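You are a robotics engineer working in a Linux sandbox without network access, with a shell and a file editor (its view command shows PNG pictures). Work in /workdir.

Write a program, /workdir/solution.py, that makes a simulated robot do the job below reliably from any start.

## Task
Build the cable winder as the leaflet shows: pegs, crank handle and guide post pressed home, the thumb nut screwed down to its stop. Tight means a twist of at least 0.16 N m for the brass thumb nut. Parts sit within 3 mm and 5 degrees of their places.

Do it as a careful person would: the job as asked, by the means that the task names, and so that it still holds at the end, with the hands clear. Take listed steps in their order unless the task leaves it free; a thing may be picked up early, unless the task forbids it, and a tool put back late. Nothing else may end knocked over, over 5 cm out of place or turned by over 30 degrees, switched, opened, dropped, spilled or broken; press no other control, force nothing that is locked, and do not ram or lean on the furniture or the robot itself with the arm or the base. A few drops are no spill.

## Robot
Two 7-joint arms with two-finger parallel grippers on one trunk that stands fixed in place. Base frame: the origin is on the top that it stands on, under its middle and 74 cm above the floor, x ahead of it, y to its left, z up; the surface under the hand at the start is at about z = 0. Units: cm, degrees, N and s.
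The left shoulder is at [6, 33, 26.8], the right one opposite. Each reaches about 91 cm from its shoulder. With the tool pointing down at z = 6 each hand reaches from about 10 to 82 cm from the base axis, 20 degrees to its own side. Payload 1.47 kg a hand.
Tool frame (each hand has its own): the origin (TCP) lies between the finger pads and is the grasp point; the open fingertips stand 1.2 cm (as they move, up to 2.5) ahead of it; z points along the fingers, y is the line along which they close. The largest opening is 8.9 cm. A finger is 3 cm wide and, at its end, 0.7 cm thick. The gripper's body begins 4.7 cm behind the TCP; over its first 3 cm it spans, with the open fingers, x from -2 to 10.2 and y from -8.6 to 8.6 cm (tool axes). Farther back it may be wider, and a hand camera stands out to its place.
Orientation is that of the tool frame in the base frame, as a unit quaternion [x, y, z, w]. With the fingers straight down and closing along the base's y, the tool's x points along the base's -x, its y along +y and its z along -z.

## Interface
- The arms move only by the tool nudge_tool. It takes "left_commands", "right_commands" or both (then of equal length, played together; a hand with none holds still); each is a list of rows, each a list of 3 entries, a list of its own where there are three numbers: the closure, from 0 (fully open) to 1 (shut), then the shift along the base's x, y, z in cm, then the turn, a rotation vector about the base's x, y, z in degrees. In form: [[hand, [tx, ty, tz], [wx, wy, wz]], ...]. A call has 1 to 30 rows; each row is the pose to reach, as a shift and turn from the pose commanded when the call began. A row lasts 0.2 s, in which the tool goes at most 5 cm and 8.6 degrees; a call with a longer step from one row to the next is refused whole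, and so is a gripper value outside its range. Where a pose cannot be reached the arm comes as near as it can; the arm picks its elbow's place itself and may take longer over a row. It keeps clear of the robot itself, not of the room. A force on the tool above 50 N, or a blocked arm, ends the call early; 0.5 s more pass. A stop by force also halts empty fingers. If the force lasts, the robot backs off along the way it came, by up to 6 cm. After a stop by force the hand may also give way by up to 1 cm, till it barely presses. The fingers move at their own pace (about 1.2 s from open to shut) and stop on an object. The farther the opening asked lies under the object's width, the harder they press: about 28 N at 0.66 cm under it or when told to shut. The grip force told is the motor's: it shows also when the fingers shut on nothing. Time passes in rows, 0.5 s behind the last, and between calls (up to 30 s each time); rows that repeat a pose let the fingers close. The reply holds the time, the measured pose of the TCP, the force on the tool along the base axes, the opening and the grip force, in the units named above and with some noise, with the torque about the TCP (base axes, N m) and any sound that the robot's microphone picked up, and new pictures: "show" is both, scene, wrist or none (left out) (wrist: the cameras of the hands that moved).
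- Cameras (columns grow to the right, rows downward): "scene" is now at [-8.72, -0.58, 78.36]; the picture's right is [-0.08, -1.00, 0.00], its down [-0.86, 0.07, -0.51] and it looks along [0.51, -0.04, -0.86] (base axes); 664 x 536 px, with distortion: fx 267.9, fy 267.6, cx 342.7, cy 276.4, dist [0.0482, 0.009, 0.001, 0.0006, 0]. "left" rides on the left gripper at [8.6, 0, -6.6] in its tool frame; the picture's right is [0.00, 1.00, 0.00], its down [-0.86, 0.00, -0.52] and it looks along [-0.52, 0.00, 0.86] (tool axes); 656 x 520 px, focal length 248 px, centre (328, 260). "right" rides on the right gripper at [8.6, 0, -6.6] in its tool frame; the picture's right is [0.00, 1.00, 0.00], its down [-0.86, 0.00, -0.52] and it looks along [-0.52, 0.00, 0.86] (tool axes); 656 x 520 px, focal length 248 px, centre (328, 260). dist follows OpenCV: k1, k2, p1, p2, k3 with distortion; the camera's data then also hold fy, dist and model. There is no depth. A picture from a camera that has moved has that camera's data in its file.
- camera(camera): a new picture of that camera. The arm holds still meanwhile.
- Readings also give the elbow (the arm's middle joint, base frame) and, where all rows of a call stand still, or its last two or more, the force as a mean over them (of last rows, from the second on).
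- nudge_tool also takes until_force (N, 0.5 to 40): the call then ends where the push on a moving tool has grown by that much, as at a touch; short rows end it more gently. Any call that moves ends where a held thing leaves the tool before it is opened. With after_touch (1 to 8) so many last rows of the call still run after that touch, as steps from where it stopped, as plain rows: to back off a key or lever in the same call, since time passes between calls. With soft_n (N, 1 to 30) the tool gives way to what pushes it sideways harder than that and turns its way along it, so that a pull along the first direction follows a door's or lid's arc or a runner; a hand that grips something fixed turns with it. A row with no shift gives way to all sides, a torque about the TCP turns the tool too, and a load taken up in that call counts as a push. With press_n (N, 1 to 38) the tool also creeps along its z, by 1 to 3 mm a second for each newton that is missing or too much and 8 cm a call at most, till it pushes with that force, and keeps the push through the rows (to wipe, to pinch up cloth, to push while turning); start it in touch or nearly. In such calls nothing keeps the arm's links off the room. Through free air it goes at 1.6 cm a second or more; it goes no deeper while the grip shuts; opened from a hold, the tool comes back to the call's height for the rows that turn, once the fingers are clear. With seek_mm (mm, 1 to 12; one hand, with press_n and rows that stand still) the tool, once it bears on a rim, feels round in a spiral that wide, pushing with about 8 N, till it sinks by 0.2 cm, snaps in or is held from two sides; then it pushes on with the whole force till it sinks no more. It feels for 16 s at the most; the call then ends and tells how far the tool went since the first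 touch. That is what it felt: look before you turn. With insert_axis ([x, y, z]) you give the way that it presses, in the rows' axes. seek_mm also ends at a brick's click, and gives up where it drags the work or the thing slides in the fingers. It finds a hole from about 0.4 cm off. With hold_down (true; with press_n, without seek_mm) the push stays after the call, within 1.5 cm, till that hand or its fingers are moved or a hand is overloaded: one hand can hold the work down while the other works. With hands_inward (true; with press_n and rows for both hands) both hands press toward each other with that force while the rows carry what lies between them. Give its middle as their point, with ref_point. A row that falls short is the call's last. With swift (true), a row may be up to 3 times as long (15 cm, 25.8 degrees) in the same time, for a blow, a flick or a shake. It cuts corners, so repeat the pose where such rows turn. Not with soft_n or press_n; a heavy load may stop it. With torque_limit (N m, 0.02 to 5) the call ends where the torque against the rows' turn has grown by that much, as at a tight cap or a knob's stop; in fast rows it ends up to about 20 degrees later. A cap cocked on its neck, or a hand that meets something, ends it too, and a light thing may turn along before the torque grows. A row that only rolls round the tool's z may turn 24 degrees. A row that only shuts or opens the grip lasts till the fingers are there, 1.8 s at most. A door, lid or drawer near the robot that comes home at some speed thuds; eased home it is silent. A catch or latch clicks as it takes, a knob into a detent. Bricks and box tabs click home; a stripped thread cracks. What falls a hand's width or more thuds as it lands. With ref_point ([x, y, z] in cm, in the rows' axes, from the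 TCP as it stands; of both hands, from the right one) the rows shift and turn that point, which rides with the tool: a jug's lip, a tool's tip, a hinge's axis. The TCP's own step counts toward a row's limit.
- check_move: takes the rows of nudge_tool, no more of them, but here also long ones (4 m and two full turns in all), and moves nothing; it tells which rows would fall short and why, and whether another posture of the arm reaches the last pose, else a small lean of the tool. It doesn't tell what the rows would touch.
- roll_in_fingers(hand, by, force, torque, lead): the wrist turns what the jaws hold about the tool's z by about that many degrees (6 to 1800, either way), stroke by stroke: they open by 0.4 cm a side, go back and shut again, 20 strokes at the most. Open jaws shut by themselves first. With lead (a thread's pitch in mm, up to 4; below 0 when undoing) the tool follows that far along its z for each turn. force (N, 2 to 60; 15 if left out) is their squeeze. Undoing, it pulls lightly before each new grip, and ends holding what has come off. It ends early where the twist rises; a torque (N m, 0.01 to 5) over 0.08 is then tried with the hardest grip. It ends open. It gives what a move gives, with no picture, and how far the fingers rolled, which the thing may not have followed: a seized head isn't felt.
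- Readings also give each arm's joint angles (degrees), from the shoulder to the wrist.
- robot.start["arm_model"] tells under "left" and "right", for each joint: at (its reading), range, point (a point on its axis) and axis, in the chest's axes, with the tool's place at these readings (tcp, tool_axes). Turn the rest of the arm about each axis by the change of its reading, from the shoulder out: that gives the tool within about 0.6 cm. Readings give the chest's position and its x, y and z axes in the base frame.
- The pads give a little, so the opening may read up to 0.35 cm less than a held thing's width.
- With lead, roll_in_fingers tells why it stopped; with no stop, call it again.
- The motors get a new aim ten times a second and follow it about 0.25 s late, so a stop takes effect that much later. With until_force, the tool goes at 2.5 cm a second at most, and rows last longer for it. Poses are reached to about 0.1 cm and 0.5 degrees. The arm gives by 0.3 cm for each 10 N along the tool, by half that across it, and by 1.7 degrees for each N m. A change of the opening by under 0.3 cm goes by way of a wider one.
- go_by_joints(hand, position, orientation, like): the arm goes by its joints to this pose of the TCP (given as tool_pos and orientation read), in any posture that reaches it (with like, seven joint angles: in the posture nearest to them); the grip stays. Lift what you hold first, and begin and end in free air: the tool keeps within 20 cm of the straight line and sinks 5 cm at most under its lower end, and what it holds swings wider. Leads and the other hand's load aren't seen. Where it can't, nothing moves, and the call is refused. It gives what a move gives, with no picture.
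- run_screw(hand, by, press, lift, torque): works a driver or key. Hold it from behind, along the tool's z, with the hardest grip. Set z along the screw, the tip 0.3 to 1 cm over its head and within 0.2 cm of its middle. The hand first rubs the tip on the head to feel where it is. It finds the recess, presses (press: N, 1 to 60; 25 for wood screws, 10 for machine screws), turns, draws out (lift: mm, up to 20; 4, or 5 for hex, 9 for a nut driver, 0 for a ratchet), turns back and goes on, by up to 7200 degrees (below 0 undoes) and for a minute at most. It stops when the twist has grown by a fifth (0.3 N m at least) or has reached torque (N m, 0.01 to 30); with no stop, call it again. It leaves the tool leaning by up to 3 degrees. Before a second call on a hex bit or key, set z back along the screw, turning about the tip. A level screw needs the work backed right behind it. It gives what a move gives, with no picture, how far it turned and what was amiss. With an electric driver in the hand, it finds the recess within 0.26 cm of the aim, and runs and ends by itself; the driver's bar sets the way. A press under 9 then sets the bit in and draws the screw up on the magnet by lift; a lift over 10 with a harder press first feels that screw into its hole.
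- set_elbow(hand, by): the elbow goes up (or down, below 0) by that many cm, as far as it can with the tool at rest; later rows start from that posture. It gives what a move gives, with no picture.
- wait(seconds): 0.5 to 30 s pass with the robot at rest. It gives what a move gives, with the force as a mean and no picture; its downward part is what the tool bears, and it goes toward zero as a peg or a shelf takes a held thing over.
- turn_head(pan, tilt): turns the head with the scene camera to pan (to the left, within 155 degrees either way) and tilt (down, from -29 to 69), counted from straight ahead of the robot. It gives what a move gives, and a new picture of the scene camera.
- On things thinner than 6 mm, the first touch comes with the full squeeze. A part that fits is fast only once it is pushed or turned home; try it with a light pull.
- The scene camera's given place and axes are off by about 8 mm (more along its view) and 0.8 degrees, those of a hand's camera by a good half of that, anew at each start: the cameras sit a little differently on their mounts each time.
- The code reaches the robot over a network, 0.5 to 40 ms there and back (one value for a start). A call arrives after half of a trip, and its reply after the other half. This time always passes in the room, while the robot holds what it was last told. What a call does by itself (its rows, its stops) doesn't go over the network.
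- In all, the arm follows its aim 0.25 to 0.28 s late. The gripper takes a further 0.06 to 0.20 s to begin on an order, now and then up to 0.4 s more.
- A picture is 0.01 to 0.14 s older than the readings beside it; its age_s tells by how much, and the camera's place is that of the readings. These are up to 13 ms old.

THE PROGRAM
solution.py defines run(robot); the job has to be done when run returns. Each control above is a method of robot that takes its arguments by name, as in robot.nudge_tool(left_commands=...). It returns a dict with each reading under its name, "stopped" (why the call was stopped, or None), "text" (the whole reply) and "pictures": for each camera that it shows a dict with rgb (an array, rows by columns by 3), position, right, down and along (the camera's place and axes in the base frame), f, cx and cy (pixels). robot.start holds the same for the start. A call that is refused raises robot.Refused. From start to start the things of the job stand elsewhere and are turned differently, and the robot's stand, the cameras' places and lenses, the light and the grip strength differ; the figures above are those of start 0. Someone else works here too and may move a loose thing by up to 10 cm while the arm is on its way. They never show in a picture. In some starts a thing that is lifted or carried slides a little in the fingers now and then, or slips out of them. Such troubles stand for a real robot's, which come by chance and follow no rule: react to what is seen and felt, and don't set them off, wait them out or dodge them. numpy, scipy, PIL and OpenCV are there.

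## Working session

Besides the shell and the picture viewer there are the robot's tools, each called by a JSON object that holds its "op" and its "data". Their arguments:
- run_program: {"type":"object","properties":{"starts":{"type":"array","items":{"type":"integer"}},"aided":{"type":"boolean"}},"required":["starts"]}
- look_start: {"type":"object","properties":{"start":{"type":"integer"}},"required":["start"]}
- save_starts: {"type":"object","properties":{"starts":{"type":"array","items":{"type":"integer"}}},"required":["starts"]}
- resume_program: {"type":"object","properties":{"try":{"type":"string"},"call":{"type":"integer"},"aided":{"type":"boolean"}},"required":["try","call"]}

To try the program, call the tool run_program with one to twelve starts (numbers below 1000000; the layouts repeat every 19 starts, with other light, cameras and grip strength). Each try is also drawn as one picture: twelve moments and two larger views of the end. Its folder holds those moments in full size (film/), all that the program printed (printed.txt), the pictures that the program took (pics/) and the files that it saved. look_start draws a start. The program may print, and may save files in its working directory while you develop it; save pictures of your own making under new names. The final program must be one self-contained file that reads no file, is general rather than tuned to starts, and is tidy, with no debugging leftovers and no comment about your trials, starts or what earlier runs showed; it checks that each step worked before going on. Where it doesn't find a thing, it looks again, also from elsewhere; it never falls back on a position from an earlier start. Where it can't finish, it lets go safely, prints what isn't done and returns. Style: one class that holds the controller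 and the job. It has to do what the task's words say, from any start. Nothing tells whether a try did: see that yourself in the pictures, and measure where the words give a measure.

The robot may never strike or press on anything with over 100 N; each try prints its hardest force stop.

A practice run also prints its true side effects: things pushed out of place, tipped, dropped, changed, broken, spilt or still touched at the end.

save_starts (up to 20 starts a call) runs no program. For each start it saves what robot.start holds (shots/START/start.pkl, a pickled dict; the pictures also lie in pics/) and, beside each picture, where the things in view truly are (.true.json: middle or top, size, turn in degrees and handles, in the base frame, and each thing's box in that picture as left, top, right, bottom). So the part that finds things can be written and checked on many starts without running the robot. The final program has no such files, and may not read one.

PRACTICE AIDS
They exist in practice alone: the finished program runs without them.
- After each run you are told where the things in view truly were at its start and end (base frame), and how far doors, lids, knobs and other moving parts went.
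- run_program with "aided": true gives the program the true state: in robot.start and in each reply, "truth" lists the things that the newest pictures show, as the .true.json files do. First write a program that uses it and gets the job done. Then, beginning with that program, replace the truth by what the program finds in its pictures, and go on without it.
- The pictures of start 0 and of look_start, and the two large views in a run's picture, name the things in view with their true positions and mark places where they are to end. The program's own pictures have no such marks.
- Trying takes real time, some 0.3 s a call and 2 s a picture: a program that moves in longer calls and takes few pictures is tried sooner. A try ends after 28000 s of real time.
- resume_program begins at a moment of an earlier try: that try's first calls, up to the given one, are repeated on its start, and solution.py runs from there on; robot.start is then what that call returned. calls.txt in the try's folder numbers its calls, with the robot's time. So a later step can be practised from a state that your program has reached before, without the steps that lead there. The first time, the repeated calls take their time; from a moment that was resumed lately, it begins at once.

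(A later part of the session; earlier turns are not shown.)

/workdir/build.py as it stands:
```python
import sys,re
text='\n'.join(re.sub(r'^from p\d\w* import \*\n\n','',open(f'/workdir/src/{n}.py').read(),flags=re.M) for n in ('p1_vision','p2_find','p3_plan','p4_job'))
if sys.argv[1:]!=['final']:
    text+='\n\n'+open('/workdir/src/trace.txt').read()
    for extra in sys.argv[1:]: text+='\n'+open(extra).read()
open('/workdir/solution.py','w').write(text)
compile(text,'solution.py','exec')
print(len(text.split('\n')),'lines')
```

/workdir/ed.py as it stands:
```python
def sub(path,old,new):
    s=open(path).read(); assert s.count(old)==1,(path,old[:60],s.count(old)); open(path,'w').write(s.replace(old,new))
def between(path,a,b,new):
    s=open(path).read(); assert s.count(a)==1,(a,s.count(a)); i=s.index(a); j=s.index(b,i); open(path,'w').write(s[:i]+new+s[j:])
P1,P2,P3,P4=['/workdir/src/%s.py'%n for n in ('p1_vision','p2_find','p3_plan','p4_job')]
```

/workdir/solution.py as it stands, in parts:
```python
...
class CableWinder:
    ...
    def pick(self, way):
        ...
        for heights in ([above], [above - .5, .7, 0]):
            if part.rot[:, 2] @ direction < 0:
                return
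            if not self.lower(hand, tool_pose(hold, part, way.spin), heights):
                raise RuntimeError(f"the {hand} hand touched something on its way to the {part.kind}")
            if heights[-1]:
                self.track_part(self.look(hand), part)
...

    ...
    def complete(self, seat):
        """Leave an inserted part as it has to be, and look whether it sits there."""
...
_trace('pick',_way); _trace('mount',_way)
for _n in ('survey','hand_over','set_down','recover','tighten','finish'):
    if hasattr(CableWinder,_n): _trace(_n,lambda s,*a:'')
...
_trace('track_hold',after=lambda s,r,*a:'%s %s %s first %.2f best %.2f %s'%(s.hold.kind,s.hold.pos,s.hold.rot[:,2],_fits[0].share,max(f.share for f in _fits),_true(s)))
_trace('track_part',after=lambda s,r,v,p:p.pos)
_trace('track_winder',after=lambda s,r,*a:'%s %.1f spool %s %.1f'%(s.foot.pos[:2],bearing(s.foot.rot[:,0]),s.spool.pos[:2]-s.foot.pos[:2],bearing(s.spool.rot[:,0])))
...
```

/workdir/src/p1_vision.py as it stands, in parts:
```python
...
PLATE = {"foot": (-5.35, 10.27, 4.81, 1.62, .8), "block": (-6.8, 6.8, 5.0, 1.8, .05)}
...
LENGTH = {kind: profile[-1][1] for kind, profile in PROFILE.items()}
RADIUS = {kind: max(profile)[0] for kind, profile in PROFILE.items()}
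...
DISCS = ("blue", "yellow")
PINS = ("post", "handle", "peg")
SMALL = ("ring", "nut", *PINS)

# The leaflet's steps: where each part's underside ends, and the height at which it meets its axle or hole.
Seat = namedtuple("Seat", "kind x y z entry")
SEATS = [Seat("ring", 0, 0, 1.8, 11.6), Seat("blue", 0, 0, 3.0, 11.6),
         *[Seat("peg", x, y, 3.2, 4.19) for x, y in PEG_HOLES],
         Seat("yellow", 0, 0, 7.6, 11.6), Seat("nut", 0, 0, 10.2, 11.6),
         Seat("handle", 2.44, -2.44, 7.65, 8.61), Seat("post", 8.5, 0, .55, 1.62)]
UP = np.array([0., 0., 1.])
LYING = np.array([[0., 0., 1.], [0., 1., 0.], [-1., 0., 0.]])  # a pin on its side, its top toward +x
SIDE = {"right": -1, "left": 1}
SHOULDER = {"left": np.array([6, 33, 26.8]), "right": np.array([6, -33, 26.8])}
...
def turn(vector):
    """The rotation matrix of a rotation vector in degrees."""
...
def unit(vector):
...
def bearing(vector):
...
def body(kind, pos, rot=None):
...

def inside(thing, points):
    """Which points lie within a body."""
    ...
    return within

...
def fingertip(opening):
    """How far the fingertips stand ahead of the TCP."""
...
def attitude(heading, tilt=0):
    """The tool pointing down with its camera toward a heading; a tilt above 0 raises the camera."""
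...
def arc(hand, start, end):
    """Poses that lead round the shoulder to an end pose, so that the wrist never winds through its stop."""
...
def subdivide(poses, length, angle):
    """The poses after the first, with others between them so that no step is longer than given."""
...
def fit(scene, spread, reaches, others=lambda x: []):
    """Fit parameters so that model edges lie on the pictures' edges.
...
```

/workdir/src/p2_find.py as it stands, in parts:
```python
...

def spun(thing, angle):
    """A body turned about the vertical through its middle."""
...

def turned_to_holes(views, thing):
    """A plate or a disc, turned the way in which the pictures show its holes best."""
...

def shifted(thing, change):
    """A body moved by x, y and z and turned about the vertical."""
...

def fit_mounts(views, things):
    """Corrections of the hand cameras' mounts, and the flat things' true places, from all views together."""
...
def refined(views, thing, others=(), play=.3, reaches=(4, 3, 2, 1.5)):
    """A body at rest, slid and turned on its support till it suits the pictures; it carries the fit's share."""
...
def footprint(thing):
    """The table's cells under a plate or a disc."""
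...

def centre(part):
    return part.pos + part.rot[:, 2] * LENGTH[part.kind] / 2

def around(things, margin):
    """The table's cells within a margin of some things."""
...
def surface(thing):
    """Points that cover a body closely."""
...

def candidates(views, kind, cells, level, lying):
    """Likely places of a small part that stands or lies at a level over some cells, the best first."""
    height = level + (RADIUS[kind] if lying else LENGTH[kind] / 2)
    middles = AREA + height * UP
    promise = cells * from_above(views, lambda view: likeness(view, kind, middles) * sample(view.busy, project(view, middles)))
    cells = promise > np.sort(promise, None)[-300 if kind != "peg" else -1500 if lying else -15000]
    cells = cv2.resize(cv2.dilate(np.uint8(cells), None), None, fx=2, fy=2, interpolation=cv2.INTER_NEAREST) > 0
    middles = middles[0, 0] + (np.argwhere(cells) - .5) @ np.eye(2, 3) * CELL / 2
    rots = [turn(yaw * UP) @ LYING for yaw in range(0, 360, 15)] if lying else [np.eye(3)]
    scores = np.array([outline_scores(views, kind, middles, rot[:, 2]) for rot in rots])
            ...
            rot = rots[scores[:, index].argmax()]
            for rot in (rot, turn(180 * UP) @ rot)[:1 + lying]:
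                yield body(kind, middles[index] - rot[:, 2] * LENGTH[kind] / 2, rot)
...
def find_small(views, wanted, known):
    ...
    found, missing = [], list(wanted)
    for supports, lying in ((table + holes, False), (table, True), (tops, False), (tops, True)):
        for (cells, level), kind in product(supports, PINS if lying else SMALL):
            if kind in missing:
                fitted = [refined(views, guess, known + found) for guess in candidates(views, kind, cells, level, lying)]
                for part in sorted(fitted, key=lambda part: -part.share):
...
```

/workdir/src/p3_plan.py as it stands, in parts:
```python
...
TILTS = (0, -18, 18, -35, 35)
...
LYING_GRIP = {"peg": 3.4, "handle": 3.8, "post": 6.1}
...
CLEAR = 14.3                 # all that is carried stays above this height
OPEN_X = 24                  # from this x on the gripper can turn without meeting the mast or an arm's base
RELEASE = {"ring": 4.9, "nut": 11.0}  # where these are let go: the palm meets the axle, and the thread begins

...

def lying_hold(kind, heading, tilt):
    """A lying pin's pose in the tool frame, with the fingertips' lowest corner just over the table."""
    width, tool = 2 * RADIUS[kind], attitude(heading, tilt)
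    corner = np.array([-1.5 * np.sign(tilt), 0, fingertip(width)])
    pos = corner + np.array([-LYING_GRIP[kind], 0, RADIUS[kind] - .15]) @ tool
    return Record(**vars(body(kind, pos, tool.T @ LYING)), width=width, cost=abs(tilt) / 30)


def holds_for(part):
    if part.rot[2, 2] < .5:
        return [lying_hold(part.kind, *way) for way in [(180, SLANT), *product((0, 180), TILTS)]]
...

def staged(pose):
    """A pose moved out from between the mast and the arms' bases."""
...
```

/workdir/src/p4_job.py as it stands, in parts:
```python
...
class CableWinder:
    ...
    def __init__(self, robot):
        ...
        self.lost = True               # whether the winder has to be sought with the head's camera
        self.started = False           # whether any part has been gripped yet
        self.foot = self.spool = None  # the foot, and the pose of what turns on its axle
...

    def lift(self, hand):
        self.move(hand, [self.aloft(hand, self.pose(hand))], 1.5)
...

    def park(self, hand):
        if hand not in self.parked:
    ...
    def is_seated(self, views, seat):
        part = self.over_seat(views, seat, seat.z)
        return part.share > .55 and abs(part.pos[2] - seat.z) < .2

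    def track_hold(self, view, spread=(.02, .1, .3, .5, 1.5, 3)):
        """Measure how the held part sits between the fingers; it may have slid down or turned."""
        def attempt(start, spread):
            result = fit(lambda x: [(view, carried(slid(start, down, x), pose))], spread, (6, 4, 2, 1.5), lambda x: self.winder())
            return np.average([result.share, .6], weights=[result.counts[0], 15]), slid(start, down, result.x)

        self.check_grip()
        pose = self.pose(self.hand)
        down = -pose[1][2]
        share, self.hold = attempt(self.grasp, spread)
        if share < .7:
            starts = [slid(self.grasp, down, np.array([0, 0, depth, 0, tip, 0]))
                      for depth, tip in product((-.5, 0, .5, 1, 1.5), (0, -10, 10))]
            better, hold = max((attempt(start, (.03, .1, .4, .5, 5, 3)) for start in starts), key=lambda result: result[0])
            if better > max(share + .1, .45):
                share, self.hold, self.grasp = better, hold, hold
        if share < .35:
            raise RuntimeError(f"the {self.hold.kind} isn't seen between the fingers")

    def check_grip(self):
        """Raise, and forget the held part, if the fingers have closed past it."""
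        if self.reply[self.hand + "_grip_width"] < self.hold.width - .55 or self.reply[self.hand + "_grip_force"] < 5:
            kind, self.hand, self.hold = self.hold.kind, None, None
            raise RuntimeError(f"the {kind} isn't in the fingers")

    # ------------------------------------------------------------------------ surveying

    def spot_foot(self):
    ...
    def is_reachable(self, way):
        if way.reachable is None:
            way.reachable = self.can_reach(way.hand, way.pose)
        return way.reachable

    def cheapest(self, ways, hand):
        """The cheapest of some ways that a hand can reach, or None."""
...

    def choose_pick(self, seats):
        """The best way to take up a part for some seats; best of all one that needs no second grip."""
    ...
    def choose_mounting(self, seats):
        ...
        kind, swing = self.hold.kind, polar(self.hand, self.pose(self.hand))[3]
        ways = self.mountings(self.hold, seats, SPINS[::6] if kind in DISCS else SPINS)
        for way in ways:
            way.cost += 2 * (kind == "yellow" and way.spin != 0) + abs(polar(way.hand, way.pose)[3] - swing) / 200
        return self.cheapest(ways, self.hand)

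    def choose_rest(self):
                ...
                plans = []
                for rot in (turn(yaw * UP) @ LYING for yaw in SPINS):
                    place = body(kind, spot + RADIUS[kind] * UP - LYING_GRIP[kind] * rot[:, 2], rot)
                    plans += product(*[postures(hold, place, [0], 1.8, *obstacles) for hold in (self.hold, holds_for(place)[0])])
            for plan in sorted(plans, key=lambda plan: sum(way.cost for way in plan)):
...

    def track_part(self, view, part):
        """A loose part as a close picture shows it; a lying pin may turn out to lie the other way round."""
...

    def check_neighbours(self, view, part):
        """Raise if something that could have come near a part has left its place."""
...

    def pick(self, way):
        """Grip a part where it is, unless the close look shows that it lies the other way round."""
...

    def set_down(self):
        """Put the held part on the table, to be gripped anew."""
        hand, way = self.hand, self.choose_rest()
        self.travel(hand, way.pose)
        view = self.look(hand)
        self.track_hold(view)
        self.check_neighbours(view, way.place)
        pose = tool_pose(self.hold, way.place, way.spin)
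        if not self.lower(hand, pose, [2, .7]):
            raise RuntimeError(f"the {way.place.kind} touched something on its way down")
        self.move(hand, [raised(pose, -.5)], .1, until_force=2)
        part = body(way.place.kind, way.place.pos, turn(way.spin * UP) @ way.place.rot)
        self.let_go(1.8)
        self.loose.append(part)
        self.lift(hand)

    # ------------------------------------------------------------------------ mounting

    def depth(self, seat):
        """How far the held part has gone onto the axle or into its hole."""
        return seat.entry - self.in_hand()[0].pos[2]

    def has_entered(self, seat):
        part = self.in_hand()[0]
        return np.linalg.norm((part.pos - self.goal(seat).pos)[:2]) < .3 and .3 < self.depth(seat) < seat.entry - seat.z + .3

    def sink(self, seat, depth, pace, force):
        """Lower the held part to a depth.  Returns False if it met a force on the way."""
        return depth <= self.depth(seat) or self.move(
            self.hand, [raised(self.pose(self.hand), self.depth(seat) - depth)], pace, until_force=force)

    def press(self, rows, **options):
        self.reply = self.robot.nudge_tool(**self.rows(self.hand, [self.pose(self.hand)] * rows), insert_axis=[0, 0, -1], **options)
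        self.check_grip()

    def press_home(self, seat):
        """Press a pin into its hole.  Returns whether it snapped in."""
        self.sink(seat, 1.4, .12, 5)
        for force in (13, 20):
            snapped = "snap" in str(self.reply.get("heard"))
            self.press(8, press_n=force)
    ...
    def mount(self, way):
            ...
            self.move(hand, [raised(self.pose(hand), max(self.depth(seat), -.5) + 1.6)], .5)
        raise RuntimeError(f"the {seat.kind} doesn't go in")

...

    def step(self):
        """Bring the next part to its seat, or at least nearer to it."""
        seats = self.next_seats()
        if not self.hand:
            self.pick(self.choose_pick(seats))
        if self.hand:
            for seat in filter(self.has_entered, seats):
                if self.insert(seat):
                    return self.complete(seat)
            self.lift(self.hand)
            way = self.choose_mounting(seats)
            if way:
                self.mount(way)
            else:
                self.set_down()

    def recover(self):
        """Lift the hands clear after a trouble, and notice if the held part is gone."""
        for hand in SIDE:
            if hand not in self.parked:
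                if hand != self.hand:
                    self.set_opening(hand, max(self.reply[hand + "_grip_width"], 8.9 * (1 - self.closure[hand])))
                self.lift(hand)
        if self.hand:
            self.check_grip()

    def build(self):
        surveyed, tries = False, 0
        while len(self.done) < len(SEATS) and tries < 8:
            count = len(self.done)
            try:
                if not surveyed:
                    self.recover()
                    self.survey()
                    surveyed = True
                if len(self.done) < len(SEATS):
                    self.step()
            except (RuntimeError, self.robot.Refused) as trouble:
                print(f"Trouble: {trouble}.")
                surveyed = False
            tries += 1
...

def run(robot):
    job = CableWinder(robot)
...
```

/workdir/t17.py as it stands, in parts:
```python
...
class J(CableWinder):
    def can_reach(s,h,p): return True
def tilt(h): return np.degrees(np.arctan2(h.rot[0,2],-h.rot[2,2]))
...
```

```bash
cd /workdir && grep -h " roll_ " runs/019_start*/printed.txt | cut -c1-230; python3 - <<'E'
import sys; sys.path.insert(0,'src')
from replay import *
L=load(19,4)
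for n,k,r in L:
    if n=='roll_in_fingers': print(r['text'][:1500])
E
```

```text
   342 t675 roll_ l 0 [33.51, -2.16, 13.57] F [0.5, -0.4, -0.4] w 4.4 0.0 e45 by=1080 force=15 torque=0.22 lead=1.25  
   343 t738 roll_ l 0 [33.53, -2.08, 13.34] F [-0.3, -0.1, -0.5] w 4.4 0.1 e46 by=1080 force=15 torque=0.22 lead=1.25  
   344 t772 roll_ l 0 [33.48, -2.09, 13.23] F [0.2, 0.5, -0.1] w 4.4 0.0 e55 by=1080 force=15 torque=0.22 lead=1.25 the twist at the wrist rose to the torque asked for 
   325 t604 roll_ r 0 [22.87, 0.58, 13.49] F [0.7, 0.0, -0.2] w 4.41 0.0 e56 by=1080 force=15 torque=0.22 lead=1.25  
   326 t666 roll_ r 0 [22.88, 0.58, 13.21] F [0.6, -0.1, -1.0] w 4.41 0.1 e54 by=1080 force=15 torque=0.22 lead=1.25  
   327 t699 roll_ r 0 [22.84, 0.54, 13.16] F [0.0, 0.3, 0.0] w 4.41 0.1 e56 by=1080 force=15 torque=0.22 lead=1.25 the twist at the wrist rose to the torque asked for 
   255 t516 roll_ r 0 [18.91, 0.36, 13.13] F [-0.6, -0.5, -0.3] w 4.51 0.0 e56 by=1080 force=15 torque=0.22 lead=1.25  
   256 t577 roll_ r 0 [18.84, 0.32, 12.75] F [0.4, 0.2, -0.2] w 4.38 0.0 e54 by=1080 force=15 torque=0.22 lead=1.25  
   257 t611 roll_ r 0 [18.95, 0.4, 12.7] F [0.0, 0.0, -0.7] w 4.38 0.1 e56 by=1080 force=15 torque=0.22 lead=1.25 the twist at the wrist rose to the torque asked for 
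   348 t691 roll_ r 0 [16.53, -0.37, 13.4] F [0.1, 0.1, 0.9] w 4.39 0.1 e56 by=1080 force=15 torque=0.22 lead=1.25  
   349 t754 roll_ r 0 [16.49, -0.44, 12.8] F [0.1, 0.6, 0.4] w 4.35 0.1 e53 by=1080 force=15 torque=0.22 lead=1.25  
   350 t778 roll_ r 0 [16.61, -0.32, 12.72] F [0.6, -0.6, -1.0] w 4.35 0.1 e56 by=1080 force=15 torque=0.22 lead=1.25 the twist at the wrist rose to the torque asked for 
   256 t498 roll_ l 0 [27.66, -0.64, 13.42] F [0.3, 0.9, 0.5] w 4.48 0.1 e57 by=1080 force=15 torque=0.22 lead=1.25  
   257 t561 roll_ l 0 [27.65, -0.62, 13.08] F [-0.2, -1.4, 0.8] w 4.41 0.1 e57 by=1080 force=15 torque=0.22 lead=1.25  
   258 t596 roll_ l 0 [27.65, -0.6, 12.83] F [-0.3, 0.5, -0.1] w 4.38 0.1 e56 by=1080 force=15 torque=0.22 lead=1.25 the twist at the wrist rose to the torque asked for 
   423 t797 roll_ l 0 [32.48, -0.08, 13.44] F [0.0, -0.6, 0.4] w 4.52 0.0 e56 by=1080 force=15 torque=0.22 lead=1.25  
   424 t860 roll_ l 0 [32.51, -0.07, 13.17] F [0.4, 0.2, 0.2] w 4.5 0.0 e56 by=1080 force=15 torque=0.22 lead=1.25  
   425 t885 roll_ l 0 [32.48, -0.02, 13.12] F [-0.3, -0.1, 0.4] w 4.5 0.1 e56 by=1080 force=15 torque=0.22 lead=1.25 the twist at the wrist rose to the torque asked for 
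   255 t497 roll_ l 0 [25.61, 3.45, 13.48] F [-0.1, 0.6, 0.1] w 4.41 0.0 e56 by=1080 force=15 torque=0.22 lead=1.25  
   256 t558 roll_ l 0 [25.56, 3.43, 13.03] F [0.4, 0.5, -0.5] w 4.41 0.1 e57 by=1080 force=15 torque=0.22 lead=1.25  
   257 t582 roll_ l 0 [25.51, 3.46, 12.95] F [-0.3, 0.5, 0.2] w 4.31 0.0 e57 by=1080 force=15 torque=0.22 lead=1.25 the twist at the wrist rose to the torque asked for 
   291 t584 roll_ r 0 [23.4, -36.14, 13.24] F [-0.1, 0.4, 0.0] w 4.49 0.0 e42 by=1080 force=15 torque=0.22 lead=1.25  
   292 t647 roll_ r 0 [23.4, -36.21, 12.75] F [-0.9, -0.1, 0.2] w 4.49 0.1 e40 by=1080 force=15 torque=0.22 lead=1.25  
   293 t672 roll_ r 0 [23.35, -36.22, 12.7] F [0.2, -0.8, -0.6] w 4.45 0.1 e43 by=1080 force=15 torque=0.22 lead=1.25 the twist at the wrist rose to the torque asked for 
   298 t593 roll_ l 0 [27.14, 0.25, 13.46] F [-0.6, -0.3, -0.4] w 4.51 0.0 e56 by=1080 force=15 torque=0.22 lead=1.25  
   299 t655 roll_ l 0 [27.16, 0.27, 13.07] F [-0.2, 0.1, -0.2] w 4.51 0.0 e56 by=1080 force=15 torque=0.22 lead=1.25  
   300 t689 roll_ l 0 [27.14, 0.29, 13.01] F [0.0, -0.7, 0.2] w 4.42 0.1 e56 by=1080 force=15 torque=0.22 lead=1.25 the twist at the wrist rose to the torque asked for 
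   253 t492 roll_ l 0 [29.77, 4.54, 13.55] F [0.2, -0.6, -0.4] w 4.4 0.1 e41 by=1080 force=15 torque=0.22 lead=1.25  
   254 t554 roll_ l 0 [29.77, 4.61, 13.25] F [-0.2, 0.3, 0.5] w 4.4 0.1 e40 by=1080 force=15 torque=0.22 lead=1.25  
   255 t588 roll_ l 0 [29.76, 4.59, 13.2] F [0.2, -0.3, 0.0] w 4.36 0.0 e53 by=1080 force=15 torque=0.22 lead=1.25 the twist at the wrist rose to the torque asked for 
   257 t519 roll_ l 0 [24.09, 4.24, 13.29] F [0.2, -0.2, -0.2] w 4.42 0.0 e56 by=1080 force=15 torque=0.22 lead=1.25  
   258 t581 roll_ l 0 [24.11, 4.19, 12.88] F [0.1, 0.0, 0.5] w 4.37 0.2 e57 by=1080 force=15 torque=0.22 lead=1.25  
   259 t606 roll_ l 0 [24.09, 4.24, 12.76] F [0.7, 0.1, 0.1] w 4.37 0.1 e56 by=1080 force=15 torque=0.22 lead=1.25 the twist at the wrist rose to the torque asked for 
   291 t571 roll_ r 0 [13.32, 5.17, 13.35] F [0.1, 0.0, 0.5] w 4.48 0.0 e56 by=1080 force=15 torque=0.22 lead=1.25  
   292 t634 roll_ r 0 [13.34, 5.24, 12.94] F [0.0, -0.3, 0.1] w 4.37 0.1 e54 by=1080 force=15 torque=0.22 lead=1.25  
   293 t658 roll_ r 0 [13.24, 5.16, 12.78] F [0.3, 0.3, 0.2] w 4.33 0.0 e56 by=1080 force=15 torque=0.22 lead=1.25 the twist at the wrist rose to the torque asked for 
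clock: 496.6
left_tool_pos: [25.61, 3.45, 13.48]
left_orientation: [-0.169, 0.986, 0.008, 0.0]
left_wrist_force: [-0.1, 0.6, 0.1]
left_mean force: [0.0, -0.05, -0.02]
left_wrist_torque: [0.0, -0.02, 0.02]
left_grip_width: 4.41
left_grip_force: 0.0
left_joint angles: [46.6, -13.8, 10.0, 147.6, 2.8, 46.8, -106.1]
left_elbow: [4.01, 33.68, 56.41]
right_tool_pos: [29.97, -55.98, 29.84]
right_orientation: [0.928, -0.373, -0.002, 0.0]
right_wrist_force: [0.1, 1.0, 0.9]
right_mean force: [0.16, 0.06, -0.06]
right_wrist_torque: [0.0, 0.01, -0.02]
right_grip_width: 3.2
right_grip_force: 0.0
right_joint angles: [22.2, -47.7, -45.9, 129.8, -32.0, 88.2, 32.5]
right_elbow: [-10.23, -43.58, 49.23]
chest position: [-0.0, 0.0, 26.81]
chest axes: [[1.0, 0.0, 0.0], [0.0, 1.0, 0.0], [0.0, 0.0, 1.0]]
head pan, tilt: [-7.5, 61.8]
fingers rolled: 1080.0
strokes: 7
clock: 557.9
left_tool_pos: [25.56, 3.43, 13.03]
left_orientation: [0.264, 0.965, 0.004, 0.001]
left_wrist_force: [0.4, 0.5, -0.5]
left_mean force: [0.01, 0.01, 0.07]
left_wrist_torque: [0.02, 0.03, 0.01]
left_grip_width: 4.41
left_grip_force: 0.1
left_joint angles: [50.4, -13.6, 6.4, 148.6, 1.4, 45.2, -154.9]
left_elbow: [4.35, 33.98, 56.63]
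right_tool_pos: [29.97, -55.98, 29.84]
right_orientation: [0.928, -0.373, -0.002, 0.0]
right_wrist_force: [-0.4, -0.5, 0.7]
right_mean force: [0.06, -0.03, 0.05]
right_wrist_torque: [-0.01, 0.0, -0.01]
right_grip_width: 3.2
right_grip_force: 0.0
right_joint angles: [22.1, -47.6, -45.8, 129.8, -32.0, 88.1, 32.4]
right_elbow: [-10.43, -43.5, 49.44]
chest position: [-0.0, 0.0, 26.81]
chest axes: [[1.0, 0.0, 0.0], [0.0, 1.0, 0.0], [0.0, 0.0, 1.0]]
head pan, tilt: [-7.5, 61.8]
fingers rolled: 950.0
strokes: 6
clock: 582.1
left_tool_pos: [25.51, 3.46, 12.95]
left_orientation: [-0.664, 0.748, 0.001, 0.008]
left_wrist_force: [-0.3, 0.5, 0.2]
left_mean force: [0.12, 0.02, 0.19]
left_wrist_torque: [-0.01, -0.02, -0.02]
left_grip_width: 4.31
left_grip_force: 0.0
left_joint angles: [36.8, -14.3, 20.2, 148.6, 5.7, 45.3, -44.4]
left_elbow: [3.18, 32.67, 56.54]
right_tool_pos: [29.97, -55.98, 29.84]
right_orientation: [0.928, -0.373, -0.002, 0.0]
right_wrist_force: [0.1, 0.1, 0.5]
right_mean force: [-0.12, 0.11, 0.07]
right_wrist_torque: [0.03, 0.02, 0.0]
right_grip_width: 3.2
right_grip_force: 0.2
right_joint angles: [22.1, -47.6, -45.8, 129.8, -32.0, 88.1, 32.4]
right_elbow: [-10.43, -43.5, 49.44]
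chest position: [-0.0, 0.0, 26.81]
chest axes: [[1.0, 0.0, 0.0], [0.0, 1.0, 0.0], [0.0, 0.0, 1.0]]
head pan, tilt: [-7.5, 61.8]
fingers rolled: 110.0
strokes: 3
stopped: the twist at the wrist rose to the torque asked for
```

```bash
cd /workdir && cp -r src src_019 && python3 - <<'E'
from ed import *
# ---- lying pins lean on their heads
sub(P1,'''LYING = np.array([[0., 0., 1.], [0., 1., 0.], [-1., 0., 0.]])  # a pin on its side, its top toward +x
''','')
sub(P1,'''SMALL = ("ring", "nut", *PINS)
''','''SMALL = ("ring", "nut", *PINS)
LEAN = {"peg": 0, "handle": 0, "post": 3.3}  # how far a lying pin's head lifts its axis
''')
sub(P1,'''def inside(thing, points):''','''def lying(kind, yaw=0):
    """The attitude of a pin on its side, with its top toward a bearing."""
    return turn(yaw * UP) @ turn([0, 90 - LEAN[kind], 0])


def centre(thing):
    if thing.kind in PLATE:
        return thing.pos + thing.rot[:, 0] * sum(PLATE[thing.kind][:2]) / 2
    return thing.pos + thing.rot[:, 2] * LENGTH[thing.kind] / 2


def spun(thing, angle):
    """A body turned about the vertical through its middle."""
    return body(thing.kind, centre(thing) + turn(angle * UP) @ (thing.pos - centre(thing)), turn(angle * UP) @ thing.rot)


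def shifted(thing, change):
    """A body moved by x, y and z and turned about the vertical."""
    return body(thing.kind, thing.pos + change[:3], turn(change[3] * UP) @ thing.rot)


def inside(thing, points):''')
between(P2,'def spun(','def turned_to_holes','')
between(P2,'def shifted(','def fit_mounts','')
between(P2,'def centre(','def around','')
sub(P2,'def candidates(views, kind, cells, level, lying):','def candidates(views, kind, cells, level, fallen):')
sub(P2,'(RADIUS[kind] if lying else','(RADIUS[kind] if fallen else')
sub(P2,'-1500 if lying else','-1500 if fallen else')
sub(P2,'[turn(yaw * UP) @ LYING for yaw in range(0, 360, 15)] if lying else','[lying(kind, yaw) for yaw in range(0, 360, 15)] if fallen else')
sub(P2,'[:1 + lying]','[:1 + fallen]')
sub(P2,'for supports, lying in','for supports, fallen in')
sub(P2,'PINS if lying else SMALL','PINS if fallen else SMALL')
sub(P2,'cells, level, lying)]','cells, level, fallen)]')
between(P3,'def lying_hold','def holds_for','''def lying_hold(kind, heading, tilt):
    """A lying pin's pose in the tool frame, with the fingertips' lowest corner just over the table."""
    width, tool, rot = 2 * RADIUS[kind], attitude(heading, tilt), lying(kind)
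    corner = np.array([-1.5 * np.sign(tilt), 0, fingertip(width)])
    middle = np.array([LENGTH[kind] / 2 - LYING_GRIP[kind], 0, RADIUS[kind] - .15])
    pos = corner + (middle - rot[:, 2] * LENGTH[kind] / 2) @ tool
    return Record(**vars(body(kind, pos, tool.T @ rot)), width=width, cost=abs(tilt) / 30)


''')
sub(P3,'''def staged(pose):''','''def aloft(pose, hold):
    """A pose, raised till the fingers and what they hold clear all that stands on the table."""
    lowest = min(pose[0][2] - 3.2, surface(carried(hold, pose))[:, 2].min() if hold else np.inf)
    return raised(pose, max(0, CLEAR - lowest))


def staged(pose):''')
sub(P3,'''RELEASE = {''','''CRAMPED = 14                 # a hole nearer than this to an arm's base is out of reach beside the spool
DRAW = 4.2                   # how far the foot may be drawn out for that
RELEASE = {''')
# ---- moving
between(P4,'    def lift(self, hand):','    def park(','''    def held_by(self, hand):
        return self.hold if hand == self.hand else None

    def lift(self, hand):
        """Rise clear of the table's things, or as far as the arm can."""
        self.nudge(hand, subdivide([self.pose(hand), aloft(self.pose(hand), self.held_by(hand))], 1.5, 6.5))

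    def way(self, hand, pose, hold=None):
        """The poses that lead a lifted hand round to the place above a pose."""
        start, end = aloft(self.pose(hand), self.held_by(hand)), aloft(pose, hold or self.held_by(hand))
        return [staged(start), *arc(hand, staged(start), staged(end)), end]

    def can_reach(self, hand, pose, hold=None):
        """Whether a hand gets to a pose, and far enough above it for a part that it will hold there."""
        self.make_room(hand)
        poses = self.way(hand, pose, hold)
        return "every row is in reach" in self.robot.check_move(**self.rows(hand, [*poses, raised(poses[-1], 1), pose]))["text"]

    def travel(self, hand, pose):
        self.make_room(hand)
        self.parked.discard(hand)
        self.move(hand, self.way(hand, pose), 3. if self.hand == hand else 4.)
        if self.reply[hand + "_elbow"][2] < 35:
            self.reply = self.robot.set_elbow(hand=hand, by=30)

''')
sub(P4,'way.reachable = self.can_reach(way.hand, way.pose)','way.reachable = self.can_reach(way.hand, way.pose, way.hold)')
sub(P4,'abs(part.pos[2] - seat.z) < .2','abs(part.pos[2] - seat.z) < .3')
between(P4,'    def track_hold(','    # ------------------------------------------------------------------------ surveying','''    def track_hold(self, view, spread=(.02, .1, .3, .5, 1.5, 3)):
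        """Measure how the held part sits between the fingers; it may have slid down, or even tipped."""
        def attempt(depth, tip):
            start = slid(self.grasp, down, np.array([0, 0, depth, 0, tip, 0]))
            result = fit(lambda x: [(view, carried(slid(start, down, x), pose))], spread, (6, 4, 2, 1.5), lambda x: self.winder())
            return np.average([result.share, .6], weights=[result.counts[0], 15]), slid(start, down, result.x)

        self.check_grip()
        pose = self.pose(self.hand)
        down = -pose[1][2]
        share, self.hold = attempt(0, 0)
        for doubt, tips in ((.65, [0]), (.42, [-20, -10, 10, 20])):
            if share < doubt:
                better, hold = max((attempt(*start) for start in product((-.5, 0, .5, 1, 1.5), tips)), key=lambda result: result[0])
                if better > max(share + .15, .5):
                    share, self.hold, self.grasp = better, hold, hold
        if share < .3:
            raise RuntimeError(f"the {self.hold.kind} isn't seen between the fingers")

    def is_holding(self):
        return self.reply[self.hand + "_grip_width"] > self.hold.width - .55 and self.reply[self.hand + "_grip_force"] > 5

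    def check_grip(self):
        if not self.is_holding():
            raise RuntimeError(f"the {self.hold.kind} isn't in the fingers")

''')
sub(P4,'''                for rot in (turn(yaw * UP) @ LYING for yaw in SPINS):
                    place = body(kind, spot + RADIUS[kind] * UP - LYING_GRIP[kind] * rot[:, 2], rot)
''','''                for rot in (lying(kind, yaw) for yaw in SPINS):
                    place = body(kind, spot + RADIUS[kind] * UP - LENGTH[kind] / 2 * rot[:, 2], rot)
''')
between(P4,'    def track_part(','    def check_neighbours','''    def track_part(self, view, part, close=False):
        """A loose part as a picture shows it; from close by, a lying pin may turn out to lie the other way round."""
        others = [thing for thing in self.winder() + self.loose if thing is not part]
        found = refined([view], part, others, reaches=(7, 4, 2, 1.5))
        if close and part.rot[2, 2] < .5:
            turned = refined([view], spun(found, 180), others)
            found = turned if turned.share > found.share + .03 else found
        if found.share < .4:
            raise RuntimeError(f"the {part.kind} isn't where it was")
        part.pos, part.rot = found.pos, found.rot

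''')
between(P4,'    def pick(self, way):','    def set_down','''    def come_down(self, way, heights):
        if not self.lower(way.hand, tool_pose(way.hold, way.place, way.spin), heights):
            raise RuntimeError(f"the {way.hand} hand touched something on its way down")

    def pick(self, way):
        """Grip a part where it is, unless the close look shows that it lies the other way round."""
        hand, hold, part = way.hand, way.hold, way.place
        direction = part.rot[:, 2].copy()
        self.set_opening(hand, hold.width + 1.8, wait=False)
        self.travel(hand, way.pose)
        view = self.look(hand)
        self.track_part(view, part)
        self.check_neighbours(view, part)
        above = surface(part)[:, 2].max() + 1.3 + fingertip(hold.width) - way.pose[0][2]
        self.come_down(way, [above])
        self.track_part(self.look(hand), part, close=True)
        if part.rot[:, 2] @ direction > 0:
            self.come_down(way, [above - .5, .7, 0])
            self.grip(hand, hold, part)
        self.lift(hand)

''')
between(P4,'    def set_down(','    # ------------------------------------------------------------------------ mounting','''    def set_down(self):
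        """Put the held part on the table, to be gripped anew."""
        hand, way = self.hand, self.choose_rest()
        self.travel(hand, way.pose)
        view = self.look(hand)
        self.track_hold(view)
        self.check_neighbours(view, way.place)
        way.hold = self.hold
        self.come_down(way, [2, .7])
        self.land(1.2)
        self.loose.append(spun(way.place, way.spin))

    def land(self, depth):
        """Lower the held part till it touches, let go of it and lift the hand."""
        hand = self.hand
        self.move(hand, [raised(self.pose(hand), -depth)], depth / 12, until_force=2)
        self.let_go(1.8)
        self.lift(hand)

    def draw_out(self, base):
        """Draw the foot by its axle a little away from an arm's base, which leaves no room at the post's hole."""
        taken = around(self.loose, 1) | (self.clutter > 0)
        away = DRAW * unit((self.goal(SEATS[-1]).pos - base) * [1, 1, 0])
        shift = min((turn(angle * UP) @ away for angle in (0, -25, 25, -50, 50)),
                    key=lambda shift: np.sum(taken & footprint(shifted(self.foot, [*shift, 0]))))
        obstacles = self.obstacles(but=self.foot)
        way = self.cheapest([way for tilt in TILTS
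                             for way in postures(standing_hold("foot", 5.5, tilt), self.foot, SPINS, 1.8, *obstacles)])
        if way is None:
            raise RuntimeError("the axle is out of reach")
        self.set_opening(way.hand, way.hold.width + 1.8, wait=False)
        self.travel(way.hand, way.pose)
        self.track_winder(self.look(way.hand))
        way.place = self.foot
        self.come_down(way, [7.5, .7, 0])
        self.set_opening(way.hand, 0)
        self.drawn, (pos, rot) = True, self.pose(way.hand)
        self.move(way.hand, [(pos + shift, rot)], .3, until_force=20)
        self.set_opening(way.hand, way.hold.width + 1.8)
        self.foot = self.spool = shifted(self.foot, [*(self.pose(way.hand)[0] - pos)[:2], 0, 0])
        self.lift(way.hand)
        self.survey()

''')
between(P4,'    def cheapest(','    def choose_pick','''    def cheapest(self, ways):
        """The cheapest of some ways that is in reach, or None."""
        return next(filter(self.is_reachable, sorted(ways, key=lambda way: way.cost)[:20]), None)

''')
sub(P4,'''        ways = self.mountings(self.hold, seats, SPINS[::6] if kind in DISCS else SPINS)
''','''        ways = [way for way in self.mountings(self.hold, seats, SPINS[::6] if kind in DISCS else SPINS) if way.hand == self.hand]
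''')
sub(P4,'return self.cheapest(ways, self.hand)','return self.cheapest(ways)')
sub(P4,'''        self.started = False  ''','''        self.drawn = False             # whether the foot has been drawn out
        self.started = False  ''')
sub(P4,'''        raise RuntimeError(f"the {seat.kind} doesn't go in")''','''        self.lift(hand)
        self.set_down()
        raise RuntimeError(f"the {seat.kind} didn't go in")''')
between(P4,'    def step(self):','def run(','''    def step(self):
        """Bring the next part to its seat, or at least nearer to it."""
        seats = self.next_seats()
        for base in SHOULDER.values():
            if not (self.started or self.drawn) and np.linalg.norm((self.goal(SEATS[-1]).pos - base)[:2]) < CRAMPED:
                self.draw_out(base)
        if not self.hand:
            self.pick(self.choose_pick(seats))
        if self.hand:
            way = self.choose_mounting(seats)
            if way:
                self.mount(way)
            else:
                self.set_down()

    def recover(self):
        """Notice if the held part is gone, and lift the hands clear."""
        if self.hand and not self.is_holding():
            self.hand = self.hold = None
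        for hand in SIDE:
            if hand not in self.parked:
                if hand != self.hand:
                    self.set_opening(hand, max(self.reply[hand + "_grip_width"] + 1, 8.9 * (1 - self.closure[hand])))
                self.lift(hand)

    def build(self):
        surveyed, tries = False, 0
        while len(self.done) < len(SEATS) and tries < 12:
            count = len(self.done)
            try:
                if not surveyed:
                    self.recover()
                    self.survey()
                    surveyed = True
                if len(self.done) < len(SEATS):
                    self.step()
            except (RuntimeError, self.robot.Refused) as trouble:
                print(f"Trouble: {trouble}.")
                surveyed = False
            tries += 1
            if len(self.done) > count:
                tries, self.doubted = 0, set()

    def finish(self):
        """Put down what is still held, take the hands away, and tell what is left undone."""
        for action in (self.recover, lambda: self.hand and self.set_down(), lambda: self.hand and self.land(CLEAR + 1),
                       lambda: self.park("left"), lambda: self.park("right")):
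            try:
                action()
            except (RuntimeError, self.robot.Refused) as trouble:
                print(f"Trouble: {trouble}.")
        undone = [seat.kind for seat in SEATS if seat not in self.done]
        print("Not done: " + ", ".join(undone) if undone else "The cable winder is built.")


''')
E
grep -n "has_entered\|LYING\b" src/p*.py
```

```text
src/p4_job.py:496:    def has_entered(self, seat):
```

```bash
cd /workdir && python3 - <<'E'
from ed import *
sub(P4,'''        if part.rot[:, 2] @ direction > 0:
            self.come_down(way, [above - .5, .7, 0])
            self.grip(hand, hold, part)
        self.lift(hand)
''','''        if part.rot[:, 2] @ direction < 0:
            return self.lift(hand)
        self.come_down(way, [above - .5, .7, 0])
        self.grip(hand, hold, part)
''')
sub(P4,'''        if self.hand:
            way = self.choose_mounting(seats)
''','''        if self.hand:
            for seat in filter(self.has_entered, seats):
                if self.insert(seat):
                    return self.complete(seat)
            self.lift(self.hand)
            way = self.choose_mounting(seats)
''')
sub(P4,'''                    self.set_opening(hand, max(self.reply[hand + "_grip_width"] + 1, 8.9 * (1 - self.closure[hand])))
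''','''                    free = self.reply[hand + "_grip_width"] + (1 if self.reply[hand + "_grip_force"] > 5 else 0)
                    self.set_opening(hand, max(free, 8.9 * (1 - self.closure[hand])))
''')
sub('src/trace.txt',"('survey','hand_over',","('survey','draw_out',")
sub('src/trace.txt',"after=lambda s,r,v,p:p.pos","after=lambda s,r,v,p:'%s %s'%(p.pos,['%.2f'%x.share for x in _fits])")
E
python3 build.py && python3 -m pyflakes solution.py 2>/dev/null | head; sed -i 's/def can_reach(s,h,p)/def can_reach(s,h,p,hold=None)/' t17.py; python3 t17.py 3 17 | head -30
```

```text
1495 lines
== start 3 foot [25.8  1.3  0. ] 176
   ring   at  43.0  -0.2 left  tilt -18 swing  -78 cost  0.0 hc 1.2 -> swing  -80 cost  0.0 spin -195 2.1s
   blue   at  16.6  17.3 left  tilt -18 swing   18 cost  0.0 hc 1.2 -> swing    9 cost  0.2 spin 90 2.1s
   peg    at   9.8 -10.9 left  tilt   0 swing  -35 cost  0.0 hc 0.0 -> swing  -33 cost  0.8 spin -150 7.4s
   peg    at  34.3  -3.1 left  tilt   0 swing   52 cost  0.0 hc 0.0 -> swing   51 cost  0.9 spin 180 6.1s
   peg    at  28.5   9.7 left  tilt   0 swing -104 cost  0.0 hc 0.0 -> swing -122 cost  0.9 spin -210 4.0s
   peg    at  15.1  -9.5 right tilt   0 swing   21 cost  0.0 hc 0.0 -> swing   25 cost  0.8 spin 180 2.0s
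   yellow at  35.9  23.0 left  tilt -18 swing   38 cost  0.0 hc 1.2 -> swing    9 cost  0.1 spin 0 1.6s
   nut    at  39.9 -26.1 right tilt   0 swing  -41 cost  0.0 hc 0.0 -> swing  -49 cost  0.0 spin -135 0.7s
   handle at  44.3 -14.7 right tilt   0 swing   64 cost  0.0 hc 0.0 -> swing   67 cost  0.6 spin 225 1.8s
   post   at  29.8 -22.3 right tilt -32 swing   79 cost  0.0 hc 1.8 -> RELAY (lying); best mount right tilt 0 cost 0.0 2.2s
== start 17 foot [32.5 -0.   0. ] -162
   ring   at  31.4  14.5 right tilt -18 swing  -92 cost  0.0 hc 1.2 -> swing  -93 cost  0.0 spin -210 1.6s
   blue   at  12.4  17.1 right tilt -18 swing   82 cost  0.0 hc 1.2 -> swing   56 cost  0.2 spin 0 1.5s
   peg    at  49.7 -23.8 right tilt   0 swing   48 cost  0.0 hc 0.0 -> swing   53 cost  0.8 spin 210 5.1s
   peg    at  39.9 -12.0 right tilt   0 swing  -32 cost  0.0 hc 0.0 -> swing  -31 cost  0.9 spin 180 3.9s
   peg    at  26.6 -30.0 right tilt -35 swing  -81 cost  0.0 hc 2.3 -> swing -119 cost  0.9 spin -195 2.5s
   peg    at  33.1 -12.5 right tilt -90 swing -130 cost  0.5 hc 0.0 -> RELAY (lying); best mount left tilt 0 cost 0.7 1.0s
   yellow at  35.8  23.9 left  tilt -18 swing   67 cost  0.0 hc 1.2 -> swing   24 cost  0.1 spin 0 1.5s
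   nut    at  44.4  -3.8 left  tilt   0 swing   -1 cost  0.0 hc 0.0 -> swing   -6 cost  0.0 spin -210 1.1s
   handle at  16.4 -18.1 left  tilt   0 swing  -12 cost  0.0 hc 0.0 -> swing   26 cost  0.6 spin -135 2.1s
   post   at  15.4 -21.8 left  tilt   0 swing -100 cost  0.0 hc 0.0 -> swing  -99 cost  0.0 spin -180 3.9s
```

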